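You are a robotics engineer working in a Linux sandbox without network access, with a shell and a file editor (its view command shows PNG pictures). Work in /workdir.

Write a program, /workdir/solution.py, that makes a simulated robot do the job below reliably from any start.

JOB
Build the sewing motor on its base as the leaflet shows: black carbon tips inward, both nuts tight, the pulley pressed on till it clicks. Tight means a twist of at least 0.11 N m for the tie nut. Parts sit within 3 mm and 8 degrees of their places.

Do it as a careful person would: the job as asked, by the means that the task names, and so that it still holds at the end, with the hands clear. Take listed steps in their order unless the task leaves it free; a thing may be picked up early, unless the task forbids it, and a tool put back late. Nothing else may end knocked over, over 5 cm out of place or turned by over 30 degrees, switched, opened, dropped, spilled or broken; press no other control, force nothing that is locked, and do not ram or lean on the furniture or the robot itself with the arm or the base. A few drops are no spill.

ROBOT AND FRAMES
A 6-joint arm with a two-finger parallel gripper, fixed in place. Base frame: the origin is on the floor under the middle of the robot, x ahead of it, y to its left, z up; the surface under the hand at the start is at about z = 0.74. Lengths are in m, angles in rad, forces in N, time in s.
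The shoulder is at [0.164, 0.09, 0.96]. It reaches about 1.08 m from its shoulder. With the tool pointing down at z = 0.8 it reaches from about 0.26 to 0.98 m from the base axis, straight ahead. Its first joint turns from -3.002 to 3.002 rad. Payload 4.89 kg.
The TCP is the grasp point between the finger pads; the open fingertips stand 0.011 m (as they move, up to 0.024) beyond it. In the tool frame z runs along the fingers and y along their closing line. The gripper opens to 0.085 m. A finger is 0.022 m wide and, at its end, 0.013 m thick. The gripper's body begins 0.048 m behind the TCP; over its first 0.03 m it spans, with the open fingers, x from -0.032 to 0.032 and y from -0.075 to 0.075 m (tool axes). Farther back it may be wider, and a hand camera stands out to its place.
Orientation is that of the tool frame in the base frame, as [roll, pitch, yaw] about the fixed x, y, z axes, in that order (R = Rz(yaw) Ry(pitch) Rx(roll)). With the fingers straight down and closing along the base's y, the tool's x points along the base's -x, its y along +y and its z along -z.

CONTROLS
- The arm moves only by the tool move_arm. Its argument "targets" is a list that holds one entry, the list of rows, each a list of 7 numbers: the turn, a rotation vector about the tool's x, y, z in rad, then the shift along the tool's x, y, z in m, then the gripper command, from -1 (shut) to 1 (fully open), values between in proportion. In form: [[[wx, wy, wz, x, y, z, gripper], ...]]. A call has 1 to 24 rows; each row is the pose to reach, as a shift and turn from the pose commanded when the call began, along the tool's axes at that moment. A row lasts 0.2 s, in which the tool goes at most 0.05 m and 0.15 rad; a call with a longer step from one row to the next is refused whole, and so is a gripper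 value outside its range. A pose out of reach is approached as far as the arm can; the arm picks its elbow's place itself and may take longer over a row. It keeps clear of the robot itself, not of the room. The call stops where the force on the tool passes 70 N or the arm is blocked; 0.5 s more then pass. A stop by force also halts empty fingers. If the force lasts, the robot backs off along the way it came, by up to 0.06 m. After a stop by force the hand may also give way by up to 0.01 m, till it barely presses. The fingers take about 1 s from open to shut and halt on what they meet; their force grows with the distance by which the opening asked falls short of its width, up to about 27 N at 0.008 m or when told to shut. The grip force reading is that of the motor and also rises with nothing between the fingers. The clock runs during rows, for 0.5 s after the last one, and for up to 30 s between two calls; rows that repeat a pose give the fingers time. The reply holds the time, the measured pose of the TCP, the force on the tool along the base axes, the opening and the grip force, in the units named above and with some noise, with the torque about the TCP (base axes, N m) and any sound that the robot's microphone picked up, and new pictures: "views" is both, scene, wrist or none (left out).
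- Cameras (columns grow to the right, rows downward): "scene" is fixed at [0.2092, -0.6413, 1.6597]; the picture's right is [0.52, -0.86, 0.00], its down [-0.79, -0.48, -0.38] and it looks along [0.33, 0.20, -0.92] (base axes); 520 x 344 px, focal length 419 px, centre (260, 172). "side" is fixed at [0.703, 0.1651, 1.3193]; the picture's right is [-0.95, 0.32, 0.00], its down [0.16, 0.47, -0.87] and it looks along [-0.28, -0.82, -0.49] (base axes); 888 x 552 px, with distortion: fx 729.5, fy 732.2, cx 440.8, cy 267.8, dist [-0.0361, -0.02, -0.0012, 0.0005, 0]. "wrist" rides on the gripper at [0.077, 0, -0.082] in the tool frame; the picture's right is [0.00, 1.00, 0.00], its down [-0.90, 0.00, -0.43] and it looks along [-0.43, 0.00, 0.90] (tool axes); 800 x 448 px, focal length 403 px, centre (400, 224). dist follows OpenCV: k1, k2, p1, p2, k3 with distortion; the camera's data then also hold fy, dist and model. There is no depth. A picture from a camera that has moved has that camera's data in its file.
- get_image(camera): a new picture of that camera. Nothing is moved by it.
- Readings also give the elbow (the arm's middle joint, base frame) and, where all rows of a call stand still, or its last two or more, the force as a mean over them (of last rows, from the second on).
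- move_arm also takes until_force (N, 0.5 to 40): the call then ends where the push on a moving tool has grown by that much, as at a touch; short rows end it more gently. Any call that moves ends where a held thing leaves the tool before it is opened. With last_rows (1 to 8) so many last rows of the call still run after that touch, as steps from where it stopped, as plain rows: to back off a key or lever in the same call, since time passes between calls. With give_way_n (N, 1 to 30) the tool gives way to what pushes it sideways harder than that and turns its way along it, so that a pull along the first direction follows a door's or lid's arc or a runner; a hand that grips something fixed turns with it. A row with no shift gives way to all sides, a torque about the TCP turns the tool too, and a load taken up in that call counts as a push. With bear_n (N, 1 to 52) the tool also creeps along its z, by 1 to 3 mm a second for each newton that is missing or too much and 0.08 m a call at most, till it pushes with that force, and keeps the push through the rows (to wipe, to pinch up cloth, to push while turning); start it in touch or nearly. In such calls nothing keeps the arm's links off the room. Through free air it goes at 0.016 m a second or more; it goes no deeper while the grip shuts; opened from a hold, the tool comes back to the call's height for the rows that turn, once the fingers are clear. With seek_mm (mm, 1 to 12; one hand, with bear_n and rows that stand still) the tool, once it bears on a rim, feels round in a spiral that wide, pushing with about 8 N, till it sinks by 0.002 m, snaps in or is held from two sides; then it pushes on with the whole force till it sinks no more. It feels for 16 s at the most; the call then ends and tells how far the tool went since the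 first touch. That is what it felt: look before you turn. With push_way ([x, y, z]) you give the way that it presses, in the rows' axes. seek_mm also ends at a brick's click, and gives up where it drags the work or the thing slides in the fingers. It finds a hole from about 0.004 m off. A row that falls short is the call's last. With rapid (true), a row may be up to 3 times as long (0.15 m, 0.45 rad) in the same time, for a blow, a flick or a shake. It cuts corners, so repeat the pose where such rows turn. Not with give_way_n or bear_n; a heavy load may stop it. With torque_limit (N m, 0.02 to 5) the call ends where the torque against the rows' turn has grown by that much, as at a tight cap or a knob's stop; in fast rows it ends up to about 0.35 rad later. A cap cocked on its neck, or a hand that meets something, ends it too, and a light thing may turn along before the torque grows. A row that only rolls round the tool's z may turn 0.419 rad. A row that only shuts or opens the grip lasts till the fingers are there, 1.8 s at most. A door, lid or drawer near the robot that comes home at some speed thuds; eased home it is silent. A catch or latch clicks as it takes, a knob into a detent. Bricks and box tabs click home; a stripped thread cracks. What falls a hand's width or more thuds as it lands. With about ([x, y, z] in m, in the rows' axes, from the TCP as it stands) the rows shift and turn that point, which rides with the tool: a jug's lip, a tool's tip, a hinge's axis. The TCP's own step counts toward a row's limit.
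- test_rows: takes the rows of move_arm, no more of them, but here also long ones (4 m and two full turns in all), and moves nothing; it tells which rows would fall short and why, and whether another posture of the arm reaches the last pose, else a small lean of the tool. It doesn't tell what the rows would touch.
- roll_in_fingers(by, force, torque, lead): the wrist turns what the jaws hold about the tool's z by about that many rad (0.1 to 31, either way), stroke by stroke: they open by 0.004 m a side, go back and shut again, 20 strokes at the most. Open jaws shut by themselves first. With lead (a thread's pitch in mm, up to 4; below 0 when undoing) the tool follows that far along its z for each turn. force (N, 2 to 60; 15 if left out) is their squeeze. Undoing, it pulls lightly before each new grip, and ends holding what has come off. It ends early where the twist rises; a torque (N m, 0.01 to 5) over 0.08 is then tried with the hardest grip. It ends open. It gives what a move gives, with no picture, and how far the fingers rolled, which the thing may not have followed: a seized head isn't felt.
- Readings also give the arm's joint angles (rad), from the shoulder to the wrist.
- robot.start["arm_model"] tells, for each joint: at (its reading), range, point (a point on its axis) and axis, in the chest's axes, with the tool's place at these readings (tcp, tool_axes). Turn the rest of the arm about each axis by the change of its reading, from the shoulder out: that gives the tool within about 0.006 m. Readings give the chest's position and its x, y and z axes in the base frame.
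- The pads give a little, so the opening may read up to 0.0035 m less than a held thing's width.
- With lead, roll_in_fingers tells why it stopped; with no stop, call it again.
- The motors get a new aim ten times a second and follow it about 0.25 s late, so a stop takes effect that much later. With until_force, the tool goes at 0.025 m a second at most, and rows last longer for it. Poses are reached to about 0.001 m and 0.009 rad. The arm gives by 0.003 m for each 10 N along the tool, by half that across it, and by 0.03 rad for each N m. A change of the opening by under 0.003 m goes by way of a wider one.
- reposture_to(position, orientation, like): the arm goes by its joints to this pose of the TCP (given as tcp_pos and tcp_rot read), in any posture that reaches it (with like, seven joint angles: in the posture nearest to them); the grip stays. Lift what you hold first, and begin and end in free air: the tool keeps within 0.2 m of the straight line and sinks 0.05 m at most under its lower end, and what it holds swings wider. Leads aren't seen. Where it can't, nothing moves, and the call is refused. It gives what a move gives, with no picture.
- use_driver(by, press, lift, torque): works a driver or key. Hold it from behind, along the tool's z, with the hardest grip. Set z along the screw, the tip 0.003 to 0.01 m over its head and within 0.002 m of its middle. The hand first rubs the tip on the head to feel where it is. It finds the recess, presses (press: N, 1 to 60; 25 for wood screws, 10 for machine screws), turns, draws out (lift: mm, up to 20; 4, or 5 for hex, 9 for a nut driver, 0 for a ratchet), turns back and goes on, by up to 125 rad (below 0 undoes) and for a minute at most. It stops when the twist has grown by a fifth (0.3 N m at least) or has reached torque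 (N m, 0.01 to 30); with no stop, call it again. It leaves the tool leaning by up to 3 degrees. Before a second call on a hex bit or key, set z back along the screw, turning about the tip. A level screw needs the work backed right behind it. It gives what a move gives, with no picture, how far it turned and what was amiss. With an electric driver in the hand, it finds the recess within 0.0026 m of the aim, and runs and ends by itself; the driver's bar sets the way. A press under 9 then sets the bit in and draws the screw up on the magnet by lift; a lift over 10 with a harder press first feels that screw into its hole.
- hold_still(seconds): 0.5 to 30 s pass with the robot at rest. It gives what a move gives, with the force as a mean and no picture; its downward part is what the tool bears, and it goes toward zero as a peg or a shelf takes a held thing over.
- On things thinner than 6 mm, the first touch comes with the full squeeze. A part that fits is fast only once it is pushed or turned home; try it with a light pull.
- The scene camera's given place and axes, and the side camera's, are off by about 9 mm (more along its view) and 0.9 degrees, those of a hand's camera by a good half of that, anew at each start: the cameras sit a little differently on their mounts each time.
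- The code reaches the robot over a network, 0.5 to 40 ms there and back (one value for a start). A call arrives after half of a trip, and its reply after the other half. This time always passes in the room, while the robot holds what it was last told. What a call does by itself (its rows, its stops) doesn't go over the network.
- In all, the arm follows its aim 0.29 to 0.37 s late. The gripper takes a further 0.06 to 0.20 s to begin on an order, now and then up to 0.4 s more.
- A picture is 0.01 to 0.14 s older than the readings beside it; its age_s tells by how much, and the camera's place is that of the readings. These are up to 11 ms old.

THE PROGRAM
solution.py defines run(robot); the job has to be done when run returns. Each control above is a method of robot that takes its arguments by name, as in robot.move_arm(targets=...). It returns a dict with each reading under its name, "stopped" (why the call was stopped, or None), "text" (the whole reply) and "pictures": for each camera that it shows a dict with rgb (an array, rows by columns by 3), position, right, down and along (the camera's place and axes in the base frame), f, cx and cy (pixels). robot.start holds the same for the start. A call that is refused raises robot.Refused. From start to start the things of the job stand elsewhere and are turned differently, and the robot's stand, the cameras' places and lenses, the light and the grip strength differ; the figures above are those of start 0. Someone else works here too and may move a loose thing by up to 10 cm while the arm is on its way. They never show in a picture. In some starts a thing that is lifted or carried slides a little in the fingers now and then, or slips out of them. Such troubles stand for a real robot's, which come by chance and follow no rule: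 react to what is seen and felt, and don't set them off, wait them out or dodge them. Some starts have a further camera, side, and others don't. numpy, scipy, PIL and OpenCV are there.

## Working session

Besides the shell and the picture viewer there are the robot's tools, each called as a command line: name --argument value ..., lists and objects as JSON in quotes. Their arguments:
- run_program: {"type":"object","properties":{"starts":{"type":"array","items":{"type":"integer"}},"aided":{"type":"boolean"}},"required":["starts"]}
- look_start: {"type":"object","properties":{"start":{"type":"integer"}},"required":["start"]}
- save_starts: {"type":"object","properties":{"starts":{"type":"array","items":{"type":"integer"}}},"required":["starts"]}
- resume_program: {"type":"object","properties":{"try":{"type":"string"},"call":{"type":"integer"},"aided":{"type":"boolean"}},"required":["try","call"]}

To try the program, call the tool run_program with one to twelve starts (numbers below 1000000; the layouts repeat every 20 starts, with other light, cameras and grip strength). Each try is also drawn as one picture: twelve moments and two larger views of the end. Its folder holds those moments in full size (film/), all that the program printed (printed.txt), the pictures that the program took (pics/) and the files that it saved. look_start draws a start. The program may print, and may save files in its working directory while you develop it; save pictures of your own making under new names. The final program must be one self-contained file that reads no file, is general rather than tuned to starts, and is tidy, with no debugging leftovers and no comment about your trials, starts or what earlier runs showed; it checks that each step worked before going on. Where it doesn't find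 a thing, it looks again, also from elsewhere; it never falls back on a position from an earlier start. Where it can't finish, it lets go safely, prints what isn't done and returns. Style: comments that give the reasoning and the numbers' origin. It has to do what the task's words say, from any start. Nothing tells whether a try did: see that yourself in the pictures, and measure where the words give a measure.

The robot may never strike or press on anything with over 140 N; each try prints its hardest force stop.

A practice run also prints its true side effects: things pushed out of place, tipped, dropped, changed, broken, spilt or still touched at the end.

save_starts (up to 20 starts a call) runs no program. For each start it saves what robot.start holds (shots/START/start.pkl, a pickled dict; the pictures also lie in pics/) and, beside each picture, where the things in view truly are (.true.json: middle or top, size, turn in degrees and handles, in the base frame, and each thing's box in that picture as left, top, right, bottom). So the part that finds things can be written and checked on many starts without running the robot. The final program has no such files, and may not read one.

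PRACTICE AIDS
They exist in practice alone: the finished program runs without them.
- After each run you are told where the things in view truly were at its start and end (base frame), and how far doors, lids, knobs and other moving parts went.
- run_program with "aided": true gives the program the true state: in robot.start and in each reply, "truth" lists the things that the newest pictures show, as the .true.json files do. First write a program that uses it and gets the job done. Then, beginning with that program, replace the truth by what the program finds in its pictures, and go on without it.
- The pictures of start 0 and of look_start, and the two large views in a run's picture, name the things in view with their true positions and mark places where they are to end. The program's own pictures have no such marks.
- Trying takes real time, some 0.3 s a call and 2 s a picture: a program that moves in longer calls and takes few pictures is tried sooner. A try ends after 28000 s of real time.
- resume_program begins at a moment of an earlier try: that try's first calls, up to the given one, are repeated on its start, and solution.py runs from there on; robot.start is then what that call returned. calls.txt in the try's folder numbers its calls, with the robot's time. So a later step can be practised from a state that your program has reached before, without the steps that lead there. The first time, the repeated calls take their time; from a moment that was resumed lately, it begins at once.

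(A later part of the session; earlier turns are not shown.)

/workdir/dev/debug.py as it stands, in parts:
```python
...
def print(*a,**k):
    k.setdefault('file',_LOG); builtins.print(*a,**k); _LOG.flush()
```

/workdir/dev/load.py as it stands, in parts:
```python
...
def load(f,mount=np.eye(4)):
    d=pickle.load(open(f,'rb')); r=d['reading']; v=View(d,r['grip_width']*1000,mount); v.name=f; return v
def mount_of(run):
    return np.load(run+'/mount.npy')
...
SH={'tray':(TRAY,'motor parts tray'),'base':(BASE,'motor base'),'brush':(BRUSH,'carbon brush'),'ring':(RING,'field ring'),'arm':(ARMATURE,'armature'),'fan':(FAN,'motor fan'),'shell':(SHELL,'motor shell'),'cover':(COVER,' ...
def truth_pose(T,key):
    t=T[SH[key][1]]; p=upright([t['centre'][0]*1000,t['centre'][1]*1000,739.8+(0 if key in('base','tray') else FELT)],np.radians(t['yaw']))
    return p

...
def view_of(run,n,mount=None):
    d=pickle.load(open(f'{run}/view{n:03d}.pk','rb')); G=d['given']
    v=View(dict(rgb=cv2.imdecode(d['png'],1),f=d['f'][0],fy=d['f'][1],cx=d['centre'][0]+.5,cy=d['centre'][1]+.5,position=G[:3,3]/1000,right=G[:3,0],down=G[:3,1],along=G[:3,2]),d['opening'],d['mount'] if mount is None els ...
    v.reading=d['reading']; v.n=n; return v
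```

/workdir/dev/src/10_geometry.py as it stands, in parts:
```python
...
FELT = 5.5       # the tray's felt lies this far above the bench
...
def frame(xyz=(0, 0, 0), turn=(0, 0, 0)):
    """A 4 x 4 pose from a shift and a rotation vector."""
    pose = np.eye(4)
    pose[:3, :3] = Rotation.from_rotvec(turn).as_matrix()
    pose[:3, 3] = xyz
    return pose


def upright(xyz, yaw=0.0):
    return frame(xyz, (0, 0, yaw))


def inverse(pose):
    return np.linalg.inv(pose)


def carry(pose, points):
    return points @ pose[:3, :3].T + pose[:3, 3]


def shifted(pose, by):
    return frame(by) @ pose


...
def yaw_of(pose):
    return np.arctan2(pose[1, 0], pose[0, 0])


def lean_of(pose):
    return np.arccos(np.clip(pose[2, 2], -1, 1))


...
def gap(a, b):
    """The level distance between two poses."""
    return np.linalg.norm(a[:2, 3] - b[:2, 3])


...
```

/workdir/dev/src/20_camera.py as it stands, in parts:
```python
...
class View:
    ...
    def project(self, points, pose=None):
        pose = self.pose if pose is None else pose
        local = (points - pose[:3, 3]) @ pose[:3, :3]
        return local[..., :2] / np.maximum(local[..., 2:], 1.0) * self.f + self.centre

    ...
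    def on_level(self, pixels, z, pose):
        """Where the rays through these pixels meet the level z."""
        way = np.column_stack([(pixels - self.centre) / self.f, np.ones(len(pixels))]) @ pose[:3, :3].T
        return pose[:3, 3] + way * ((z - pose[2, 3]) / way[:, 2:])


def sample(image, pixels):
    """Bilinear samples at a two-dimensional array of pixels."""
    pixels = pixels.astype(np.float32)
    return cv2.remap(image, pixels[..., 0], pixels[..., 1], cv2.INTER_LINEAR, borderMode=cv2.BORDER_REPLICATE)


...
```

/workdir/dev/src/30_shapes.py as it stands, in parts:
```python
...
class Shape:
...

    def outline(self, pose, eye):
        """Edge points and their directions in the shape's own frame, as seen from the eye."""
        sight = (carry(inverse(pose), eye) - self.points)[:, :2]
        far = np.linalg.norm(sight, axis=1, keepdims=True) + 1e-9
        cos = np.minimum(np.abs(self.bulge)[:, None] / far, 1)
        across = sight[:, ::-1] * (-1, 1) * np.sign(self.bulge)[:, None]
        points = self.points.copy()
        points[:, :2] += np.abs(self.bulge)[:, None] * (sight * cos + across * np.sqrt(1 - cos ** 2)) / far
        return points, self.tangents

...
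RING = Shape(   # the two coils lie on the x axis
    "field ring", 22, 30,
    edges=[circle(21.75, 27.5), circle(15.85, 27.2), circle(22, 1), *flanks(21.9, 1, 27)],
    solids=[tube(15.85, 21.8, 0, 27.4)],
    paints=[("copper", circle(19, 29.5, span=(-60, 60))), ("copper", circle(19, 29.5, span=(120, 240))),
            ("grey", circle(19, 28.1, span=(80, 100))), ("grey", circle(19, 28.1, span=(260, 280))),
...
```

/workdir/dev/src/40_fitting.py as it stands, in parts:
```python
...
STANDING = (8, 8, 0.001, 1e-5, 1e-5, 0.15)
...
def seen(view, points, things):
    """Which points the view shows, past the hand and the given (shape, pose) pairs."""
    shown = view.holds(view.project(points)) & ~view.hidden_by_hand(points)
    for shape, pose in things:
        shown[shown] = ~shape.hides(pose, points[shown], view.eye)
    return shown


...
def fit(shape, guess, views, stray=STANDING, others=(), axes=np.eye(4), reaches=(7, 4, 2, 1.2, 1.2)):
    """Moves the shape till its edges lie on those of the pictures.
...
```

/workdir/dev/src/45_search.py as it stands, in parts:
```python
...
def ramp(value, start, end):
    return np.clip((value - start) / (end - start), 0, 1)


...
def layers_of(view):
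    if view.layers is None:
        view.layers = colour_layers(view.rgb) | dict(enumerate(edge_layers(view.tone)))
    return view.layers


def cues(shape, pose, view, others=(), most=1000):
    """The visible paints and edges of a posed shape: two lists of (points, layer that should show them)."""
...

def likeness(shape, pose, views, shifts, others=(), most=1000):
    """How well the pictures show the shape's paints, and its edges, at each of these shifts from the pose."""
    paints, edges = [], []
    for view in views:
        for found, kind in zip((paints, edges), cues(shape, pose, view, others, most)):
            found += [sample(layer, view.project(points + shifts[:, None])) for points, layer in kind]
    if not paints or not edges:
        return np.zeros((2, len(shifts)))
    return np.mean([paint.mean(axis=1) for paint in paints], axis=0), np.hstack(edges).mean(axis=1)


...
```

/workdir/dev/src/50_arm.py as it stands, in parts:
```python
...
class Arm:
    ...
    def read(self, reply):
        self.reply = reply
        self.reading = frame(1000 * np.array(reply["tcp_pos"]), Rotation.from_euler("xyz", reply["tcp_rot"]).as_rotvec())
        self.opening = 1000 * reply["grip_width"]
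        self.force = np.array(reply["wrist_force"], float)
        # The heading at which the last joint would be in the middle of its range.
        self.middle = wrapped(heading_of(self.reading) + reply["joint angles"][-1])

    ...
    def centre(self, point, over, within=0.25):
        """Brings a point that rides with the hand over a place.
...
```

```bash
cd /workdir && cp -r dev/src dev/src_v0 && python - <<'EOF'
s=open('dev/src/45_search.py').read()
a=s.index('def likeness(')
s=s[:a]+'''def showing(cue_list, view, shifts):
    """For each cue, how well the view shows each of its points at each shift."""
    ends = np.cumsum([len(points) for points, _ in cue_list])
    if not len(ends):
        return []
    axes, eye = view.pose[:3, :3].astype(np.float32), view.eye.astype(np.float32)
    points = (np.vstack([points for points, _ in cue_list]).astype(np.float32) - eye) @ axes
    x, y, z = (along[:, None] + at for along, at in zip((shifts.astype(np.float32) @ axes).T, points.T))
    z = np.maximum(z, 1)
    x, y = x / z * float(view.f[0]) + float(view.centre[0]), y / z * float(view.f[1]) + float(view.centre[1])
    return [cv2.remap(layer, x[:, end - len(part):end].copy(), y[:, end - len(part):end].copy(), cv2.INTER_LINEAR)
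            for (part, layer), end in zip(cue_list, ends)]


def likeness(shape, pose, views, shifts, others=(), most=1000, keep=None):
    """How well the pictures show the shape's paints, and its edges, at each of these shifts from the pose.
    With keep, the edges are only tried at so many shifts, those where the paints fit best."""
    paints, edges = zip(*(cues(shape, pose, view, others, most) for view in views))
    score = np.zeros((2, len(shifts)))
    if not any(paints) or not any(edges):
        return score
    for k in range(0, len(shifts), 30000):  # the most rows that OpenCV samples at once
        score[0, k:k + 30000] = np.mean([shown.mean(axis=1) for view, cue_list in zip(views, paints)
                                         for shown in showing(cue_list, view, shifts[k:k + 30000])], axis=0)
    best = np.argsort(-score[0])[:keep]
    score[1, best] = np.hstack([shown for view, cue_list in zip(views, edges)
                                for shown in showing(cue_list, view, shifts[best])]).mean(axis=1)
    return score


def disc_of_shifts(reach, step):
    x, y = np.meshgrid(*2 * [np.arange(-(reach // step), reach // step + 1) * step])
    return np.column_stack([x.ravel(), y.ravel(), 0 * x.ravel()])[np.hypot(x, y).ravel() <= reach]


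def turned(shape, pose, step):
    """The pose turned about the upright through the shape's middle, in steps till it looks the same again."""
    period = (shape.period or step) if abs(pose[2, 2]) > 0.995 else 2 * np.pi
    middle = frame(shape.middle(pose))
    return [middle @ upright((0, 0, 0), yaw) @ inverse(middle) @ pose
            for yaw in np.linspace(0, period, round(period / step), endpoint=False)]


def merit(shape, pose, views, support, others=()):
    """One figure from 0 to 1 for a fitted pose: both the edges and the paints have to be there."""
    return support * np.sqrt(likeness(shape, pose, views, np.zeros((1, 3)), others)[0][0])


def search(shape, rest, reach, views, others=(), count=3, stray=STANDING):
    """The best few places of a shape within reach of the rest pose, at its height and lean.
    Returns (merit, pose) pairs, the best first."""
    grid = 2.0 if shape.radius < 100 else 4.0
    shifts = disc_of_shifts(reach, grid)
    step = min(0.5, 14 / np.hypot(shape.radius, shape.height / 2 * np.sin(lean_of(rest))))
    poses = turned(shape, rest, step)
    score = np.max([np.prod(likeness(shape, pose, views, shifts, most=60, keep=30000 // len(poses)), axis=0)
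                    for pose in poses], axis=0)
    for other, pose in others:
        if other is shape:
            score[np.linalg.norm(shape.middle(rest)[:2] + shifts[:, :2] - other.middle(pose)[:2], axis=1) < 8] = 0
    found, nearby = [], disc_of_shifts(1.5 * grid, grid / 2)
    for _ in range(count):
        best = np.argmax(score)
        if score[best] <= 0.03:
            break
        score[np.linalg.norm(shifts - shifts[best], axis=1) < 12] = 0
        poses = turned(shape, shifted(rest, shifts[best]), step / 4)
        scores = np.array([np.prod(likeness(shape, pose, views, nearby, most=150), axis=0) for pose in poses])
        turn, shift = np.unravel_index(np.argmax(scores), scores.shape)
        pose, support = fit(shape, shifted(poses[turn], nearby[shift]), views, stray, others, reaches=(3, 2, 1.2, 1.2))
        found.append((merit(shape, pose, views, support, others), pose))
    return sorted(found, key=lambda pair: -pair[0])


'''
open('dev/src/45_search.py','w').write(s)
s=open('dev/src/30_shapes.py').read()
s=s.replace('''    def outline(self, pose, eye):''','''    def middle(self, pose):
        return carry(pose, np.array([0, 0, self.height / 2]))

    def outline(self, pose, eye):''')
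open('dev/src/30_shapes.py','w').write(s)
EOF
cat > dev/t_search.py <<'EOF'
exec(open('dev/load.py').read())
for run in sorted(glob.glob('runs/006_start*')):
    M=mount_of(run); T=pickle.load(open(run+'/T.pk','rb')); v=load(f'{run}/ov.pkl'); W=v.on_level(v.centre[None],740,v.pose)[0]; out=[]
    for key in ('tray','base'):
        S=SH[key][0]; p=truth_pose(T,key); t=time.time(); F=search(S,upright(W),300,[v],count=2); out.append(f'{key} {[round(float(m),2) for m,q in F]} {gap(p,F[0][1]):.1f} {time.time()-t:.1f}s')
    V=[load(f'{run}/c{k}.pkl',M) for k in (0,2,3)]; c=truth_pose(T,'tray')[:3,3]; found=[]
    for key,n in [('cover',1),('shell',1),('ring',1),('arm',1),('fan',1),('pulley',1),('nut',2),('brush',2)]:
        S=SH[key][0]; p=truth_pose(T,key); t=time.time(); F=search(S,upright(c+(0,0,FELT)),180,V,found,count=n+1); found+=[(S,q) for m,q in F[:n]]
        out.append(f'{key} {[round(float(m),2) for m,q in F]} {min(gap(p,q) for m,q in F[:n]):.1f} {time.time()-t:.1f}s')
    print(run[9:],' | '.join(out))
EOF
python dev/t_search.py
```

```text
start1 tray [0.46, 0.26] 11.1 5.5s | base [0.74, 0.31] 10.2 7.6s | cover [0.72, 0.11] 1.0 6.1s | shell [0.72, 0.12] 0.7 0.7s | ring [0.54, 0.13] 0.6 2.7s | arm [0.63, 0.16] 0.9 0.7s | fan [0.75, 0.27] 1.1 0.8s | pulley [0.71, 0.3] 0.3 0.7s | nut [0.66, 0.62, 0.07] 0.8 1.0s | brush [0.63, 0.62, 0.28] 0.2 6.4s
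start13 tray [0.33, 0.27] 3.8 4.9s | base [0.68, 0.25] 5.4 7.7s | cover [0.8, 0.17] 0.2 4.0s | shell [0.75, 0.2] 0.3 0.5s | ring [0.63, 0.14] 0.4 2.6s | arm [0.65, 0.24] 0.5 0.8s | fan [0.77, 0.26] 0.8 0.7s | pulley [0.77, 0.29] 0.3 0.7s | nut [0.69, 0.69, 0.0] 0.3 0.9s | brush [0.7, 0.69, 0.28] 0.9 7.2s
start17 tray [0.61, 0.32] 3.5 5.7s | base [0.75, 0.31] 1.5 8.4s | cover [0.72, 0.14] 0.1 5.3s | shell [0.71, 0.16] 0.4 0.7s | ring [0.57, 0.2] 0.6 2.8s | arm [0.61, 0.17] 0.4 0.8s | fan [0.7, 0.2] 0.9 0.7s | pulley [0.69, 0.23] 1.0 0.7s | nut [0.63, 0.57, 0.0] 0.2 0.9s | brush [0.63, 0.61, 0.28] 1.0 6.6s
start18 tray [0.42, 0.18] 12.2 3.9s | base [0.73, 0.31] 11.6 5.6s | cover [0.69, 0.11] 0.5 3.4s | shell [0.7, 0.15] 0.6 0.4s | ring [0.57, 0.13] 0.6 1.8s | arm [0.58, 0.17] 0.1 0.5s | fan [0.69, 0.24] 0.8 0.4s | pulley [0.62, 0.25] 0.2 0.4s | nut [0.58, 0.55, 0.06] 0.3 0.5s | brush [0.54, 0.51, 0.26] 0.7 5.3s
start3 tray [0.61, 0.3] 3.5 3.1s | base [0.77, 0.3] 3.4 5.6s | cover [0.74, 0.13] 0.9 4.4s | shell [0.72, 0.17] 0.8 0.5s | ring [0.57, 0.16] 1.1 2.3s | arm [0.59, 0.14] 0.8 0.7s | fan [0.73, 0.23] 1.0 0.6s | pulley [0.64, 0.24] 1.1 0.6s | nut [0.58, 0.57, 0.0] 1.1 0.8s | brush [0.62, 0.61, 0.19] 1.0 5.4s
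start5 tray [0.57, 0.33] 8.4 3.5s | base [0.81, 0.29] 6.2 4.5s | cover [0.79, 0.17] 0.8 3.3s | shell [0.77, 0.16] 0.8 0.4s | ring [0.6, 0.14] 0.6 1.7s | arm [0.6, 0.17] 0.3 0.5s | fan [0.73, 0.24] 0.5 0.4s | pulley [0.72, 0.24] 0.4 0.4s | nut [0.69, 0.63, 0.0] 0.5 0.5s | brush [0.65, 0.65, 0.28] 0.5 4.8s
start8 tray [0.54, 0.28] 3.8 3.3s | base [0.75, 0.31] 4.1 5.8s | cover [0.64, 0.15] 0.1 3.5s | shell [0.6, 0.15] 0.3 0.4s | ring [0.52, 0.12] 0.6 1.7s | arm [0.54, 0.19] 0.3 0.5s | fan [0.71, 0.23] 0.6 0.4s | pulley [0.6, 0.25] 0.4 0.4s | nut [0.61, 0.58, 0.0] 0.5 0.7s | brush [0.59, 0.58, 0.25] 0.9 4.3s
start9 tray [0.64, 0.35] 4.5 2.9s | base [0.86, 0.38] 1.9 5.3s | cover [0.73, 0.16] 0.7 4.3s | shell [0.66, 0.19] 0.6 0.5s | ring [0.59, 0.18] 1.2 2.2s | arm [0.61, 0.17] 0.6 0.5s | fan [0.75, 0.29] 0.4 0.4s | pulley [0.7, 0.32] 1.2 0.4s | nut [0.69, 0.68, 0.17] 0.8 0.5s | brush [0.66, 0.61, 0.28] 0.1 4.3s
```

```bash
cd /workdir && cat > dev/t_ring.py <<'EOF'
exec(open('dev/load.py').read())
def coil_turn(pose,views,others=(),half=70):
    angles=np.radians(np.arange(0,360,2.)); points=carry(pose,np.column_stack([19*np.cos(angles),19*np.sin(angles),0*angles+29.3]))
    copper=sum((sample(layers_of(v)['copper'],v.project(points)[None])[0]-0.4)*seen(v,points,others) for v in views)
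    turns=np.radians(np.arange(-90,90,0.5)); return turns[np.argmax([copper@ramp(np.abs(np.cos(angles-t)),np.cos(np.radians(half+4)),np.cos(np.radians(half-4))) for t in turns])],copper
for run in sorted(glob.glob('runs/006_start*')):
    M=mount_of(run); T=pickle.load(open(run+'/T.pk','rb')); p=truth_pose(T,'ring'); V=[load(f'{run}/c{k}.pkl',M) for k in range(6)]+[load(f'{run}/ring.pkl',M)]
    q,s=fit(RING,p,V); print(run[9:],[[round(float(np.degrees(coil_turn(q,[v],half=h)[0])),1) for v in V] for h in (66,72)],np.degrees(coil_turn(q,V[:6])[0]))
    print(''.join(' .:-=+*#%@'[int(np.clip((c+0.4)*9.9,0,9))] for c in coil_turn(q,V[6:])[1]))
for run in ['runs/010_start4','runs/010_start2','runs/008_start0','runs/008_start1']:
    for n,th,label,about in pickle.load(open(run+'/notes.pk','rb')):
        if th[0][0]=='field ring':
            v=view_of(run,n); t,c=coil_turn(th[0][1],[v]); print(run,label,round(np.degrees(t),1),round(np.degrees(t+yaw_of(th[0][1])),1)); print(''.join(' .:-=+*#%@'[int(np.clip((c+0.4)*9.9,0,9))] for c in c))
EOF
python dev/t_ring.py
```

```text
start1 [[0.0, -2.0, -2.0, 0.0, 2.0, -1.0, 0.0], [0.0, 4.0, -2.0, 4.0, -4.0, 0.0, 0.0]] 0.0
%#-.+ .  #=+@#+*=%=*@@@@@@@@@@@@@@@@%                    #@@@@@@@@@@@@@@@@@@@@@@@@@@@%@@@@@@@@@@@@@@@@@@@@@@@@@@@@@@@@@@@@@#.                   -@@@@@@@@@##%@@@%@@%@%@@@*#@+.%@- .+
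start13 [[-2.0, 2.0, -2.0, -4.0, 2.0, 0.0, 0.0], [-2.0, 2.0, -2.0, 0.0, -2.0, 0.0, 0.0]] 0.0
- @@@@-@@=#@=%+##=@#=:@#-:=@@:.--@@@*                    +@@@@@@%%##@@##@@#@#%%#@%%@%#%@@@@@@@@@@@@@@@@@@@@@@@@@@@@@@@@@@@@*.                  +@%@@@%+@#@@@@@@%%@%%*@#@:+#%% :#@:@@
start17 [[0.0, -2.0, -3.0, 0.0, 0.0, 0.0, 1.5], [0.0, 2.0, 2.0, 4.0, -4.0, 2.0, 0.0]] 0.0
@@#=-*@#+*#@@@@@@@@@@@@@@@@@@@@@@@@@#                    .%@@@@@@@@@@@@@@@@@@@@@@@@@@@@@@@@@@@@@@@@@@@@@@@@@@@@@@@@@@@@@@@@#                    @@@@#@@@@@@#@@%@@@@@@@@@@@@@@@@@%@@@
start18 [[-2.0, -4.0, -4.0, 0.0, 0.0, 0.0, 0.0], [0.0, 0.0, 0.0, 2.0, -6.0, 0.0, 0.0]] 0.0
@%+.      -+-.:+###@@@@@@@@@@@@@@@@@-                    =@@@@@@@@@@@@@@@@@@@@@@@@@@@@@@@@@@@@@@@@@@@@@@@@@@@@@@@@@@@@@@@@@.                   :@@@@@@@@@@@@@@@@@@@@%###++*+#*+==#@@
start3 [[0.0, -2.0, -6.0, 0.0, 0.0, 0.0, 0.0], [0.0, 0.0, -6.0, 2.0, -6.0, 0.0, 0.0]] 0.0
@@@#%%#@@@#%@%%@@@%%@@@@%%#%%*%@@@@@@                    :@@@@@@@@@@@@%@@@@@@@@@@@@@@@@@@@@@@@@@@@@@@@@@@@@@@@@@@@@@@@@@@@@:                   *@@%@+*@#@@%@@%*@@@@#@@*@@@@@@@@@%@@@
start5 [[0.0, -2.0, -6.0, 0.0, 2.0, 0.0, -2.0], [0.0, 0.0, 2.0, 2.0, 0.0, 0.0, 0.0]] 0.0
@*@@@%#@%+*%@%*%#%#*%%#***##:--= - @%                    +@@@@@###@@###%@@%%@#%@@@@@@@@@@%%@@%%@@@@@@@@@@@@@@@@@@@@@@@@@@@@@.                   %@#@%@@%%@@@@@#@@@%@@@%@*%%*@-=#@@@@
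start8 [[0.0, 0.0, -3.5, 0.0, 0.0, 0.0, 0.0], [0.0, 4.0, 0.0, 4.0, -4.0, 0.0, 0.0]] 0.0
***%@@@@@@@@@@@@@@@@@@@@@@@@%@@@@@@@@:                    @@@@@@@@@@@@@@@@@@@@@@@@@@@@@@@@@@@@@@@@@@@@@@@@@@@@@@@@@@@@@@@@@+                   =@@@@@@@@@@#@@@@@@@@@@@@@@@@@@@@@%#*+
start9 [[0.0, -4.0, -2.0, -2.0, 4.0, 0.0, -2.0], [0.0, -2.0, 2.0, 2.0, 2.0, 2.0, -2.0]] 0.0
 . +@-=.*#:@ %=##:*%+:*#+. .=:#.+:++-                    @@@@@*#%@% ***%#%@##%%#*%+@#+%@@%%%%@@%*@@*@#@@@@@@@@@@@@@@@@@@@@@@=                  .@@@@@@%+@@%#+@@==-++.*.#== += =@=   
runs/010_start4 grip 8.0 49.2
==@@%.@@@-@@@#@@@@@@@@@@@@@@@@@@@@-                  .%@#*: :#.*%@@@@@@@@@@@@@%@@@@@@@+%%@@@#+@@@@@@@@@@@@@@@@@@@@@@@@@@*::  ++@@%%                   #@@@@@@@@@@@@@@@@@@@@@@@@@%%@@
runs/010_start4 hover -2.0 -134.6
      %@@@@@@@@@@@@@@@@@@@@@@@#+:.                      @#@@#%::: +**+#@%@@@@@@@@@@@@@@%@@@%@%@@@@@@@#@*@@@@@@@@@@%@@+=**%= .  .=*=-                     :-*%%%%*#%@@%@@@%@@@@@.    
runs/010_start4 seated 2.0 -127.7
   .%@@@#@@@@@@@@@@@@@@@@@@@@@@#-.                       :@*%*-::-+%%%=#@@@@@@#%@@@#%.=*%:@%@+- @-=-#:*#@#@@@@%@@@@@@@%%*@*#=                              :-:*#+@#@++@@@@@@@       
runs/010_start4 left 14.0 -120.7
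  +**@%@%%@@@@@@@@@@@@@@@@@@@@@@@@@@@@@@+                    *@%%+%  .:+=:*@#+%@@%%-@#=@@%#@@@@@@@+@@@@@@@%@@@#%@@*#@@@@@#%@@@+@+**@#-%%                    +@@@@@@@%@@+#@@%@@@@@@@ 
runs/010_start2 grip 2.0 51.6
@@@@@@@@@@@@@@@@@@@@@@@@@@@@@*                   =.==  :.=@@@@@@@@@@@@@@@@@@@@@@@@@@%@@@@@@@@@@@@@@@@@@@@@@@@@@@@@@-@@%@@@@@@@%-                   #@@@@@@@@@@@@@@@@@@@@@@@@@@@@@@@@
runs/010_start2 hover 4.0 -128.7
   @@@@@@@@@@@@@@@@@@@@@@@%%=.                   =+-=  :  .=##*@@@@@@@@@@@@@@@@@@@@@@@@@@@@@@@@@@@@@@@@@@@@@@@@@+=#-:.%@#@@@@%+                     .-+%@@@%@@@@@%@@@@@@@@@@        
runs/010_start2 seated 4.0 -128.7
   @@@@@@@@@@@@@@@@@@@@@@@@*+:                   =#==  :   =#%*@@@@@@@@@@@@@@@@@@@@@@@@@@@@@@@@@@@@@@@@@@@@@@@@@+=#-:.#@#@@@%#+                     ..=*%%%%@@@@@#%@@@@@@@@+        
runs/010_start2 left -2.0 -138.6
     =@#@@@@@@@@@@@@@@@@@@@@@@@@#                   %@%@@@@@@@@@@@@@@%@@%#@@=+@+%=#@%%@#@@@@@@@%#@@#@%@@@@@@@@@@@#%%@@#*##*=%@                     *@@%@%%@@+- :*=-:.#-:.#+ =.@:    
runs/008_start0 grip 10.0 49.7
@@@@@@@@@@@@@@@@@@@@@@@@@@@@@@@@@@@                   +*%%@@@@%.-=: =@@%@@@@@@@@@@@@@@@@@@@@@@@@@@@@@@@@@@@@@@@@@@@@%#@%:+@#@+@@@@@@+                  .*@@@@@@@@@@@@@@@@@@@@@@@@@@@
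runs/008_start0 hover 0.0 -122.3
  @@@@@@@@@@@@@@@@@@@@@@@@@@@@@@*+:                   :@@@@@@%#%.-*-..#+*#@@@@@@@@@@@@@@@@@@@@@@@@@@@@@@@@@@@@%@@@=@@  :=: --+=@@@@#:                   :#@@@@@@@@@@@@@@@@@         
runs/008_start0 seated -6.0 -128.3
          ... .:%@@@@%@@@@@##:                       .@@@@@@@%*.:=  -%*##@@@@@@@@@@%@@%@**-*:*@@=##*%@#@@@@@@@@@@@@%%*=:   :-+%=.=@@@#                      @@@@@@@@%%@@@%-         
runs/008_start0 left 14.0 -109.3
 *@%@@@@@@@@@@@@@@@@@@@@@@@@@@@@@#                     -@@@=%%=-%@#%#@%#%%@@@@@@@@@@@@@@@@@@@@@@@@@@@@@@@@@@@@@@@@@@@@@@#%@@@@@@@@@@@                    .@@@@@@@@@@%#@@%@@@@@:     
runs/008_start1 grip 6.0 48.3
@@@@@@@@@@@@@@@@@@@@@@@@@@@@@@@@@@%                   @@##@@@@#=@@@%@@@@@@@@@@@@@@@@@@@@@@@@@@@@@@@@@@@@@@@@@@@@@@@@@@@@@@@@@@@@@@@                   @@@@@@@@@@@@@@@@@@@@@@@@@@@@@@
runs/008_start1 hover 6.0 -148.9
@@@@@@@@@@@@@@@@@@@@@@@@@@@@@@@@@@@+.                   %@@@@*@**%-*+**@@@@@@@@@@@@@@@@@@@@@@@@@@@@@@@@@@@@@@@@@@@@%%@*+:@#:-:#@@@%@%                    =#@@@@@@@@@@@@@@@@@@@@@@@@@
runs/008_start1 seated 4.0 -150.9
@@@@@@@         +@@@@@@@@@@@@@@@@@@=                    @@@@@*+*:=*#+%@@@@@@@@@@@@@@@@@@@@@@@@@@@@@@@@@@@@@@@@@@@@@%%@*#=##:==#@@@*@%=                   *%@@@@@@@@@@@@@@@@@@@@@@@@@
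runs/008_start1 left 20.0 -136.7
 :. .: =@:                 .%@@@@@+                    @@%@%*@*#+#@*#@@#@@%##+@#@=**%@*@@@@@@@@#@@@@@%*@@#+@#+: .*-*+%*  :*+@*@@%@@@@@@@-                    =@@@@@@@%+=@.  --  :.. 
```

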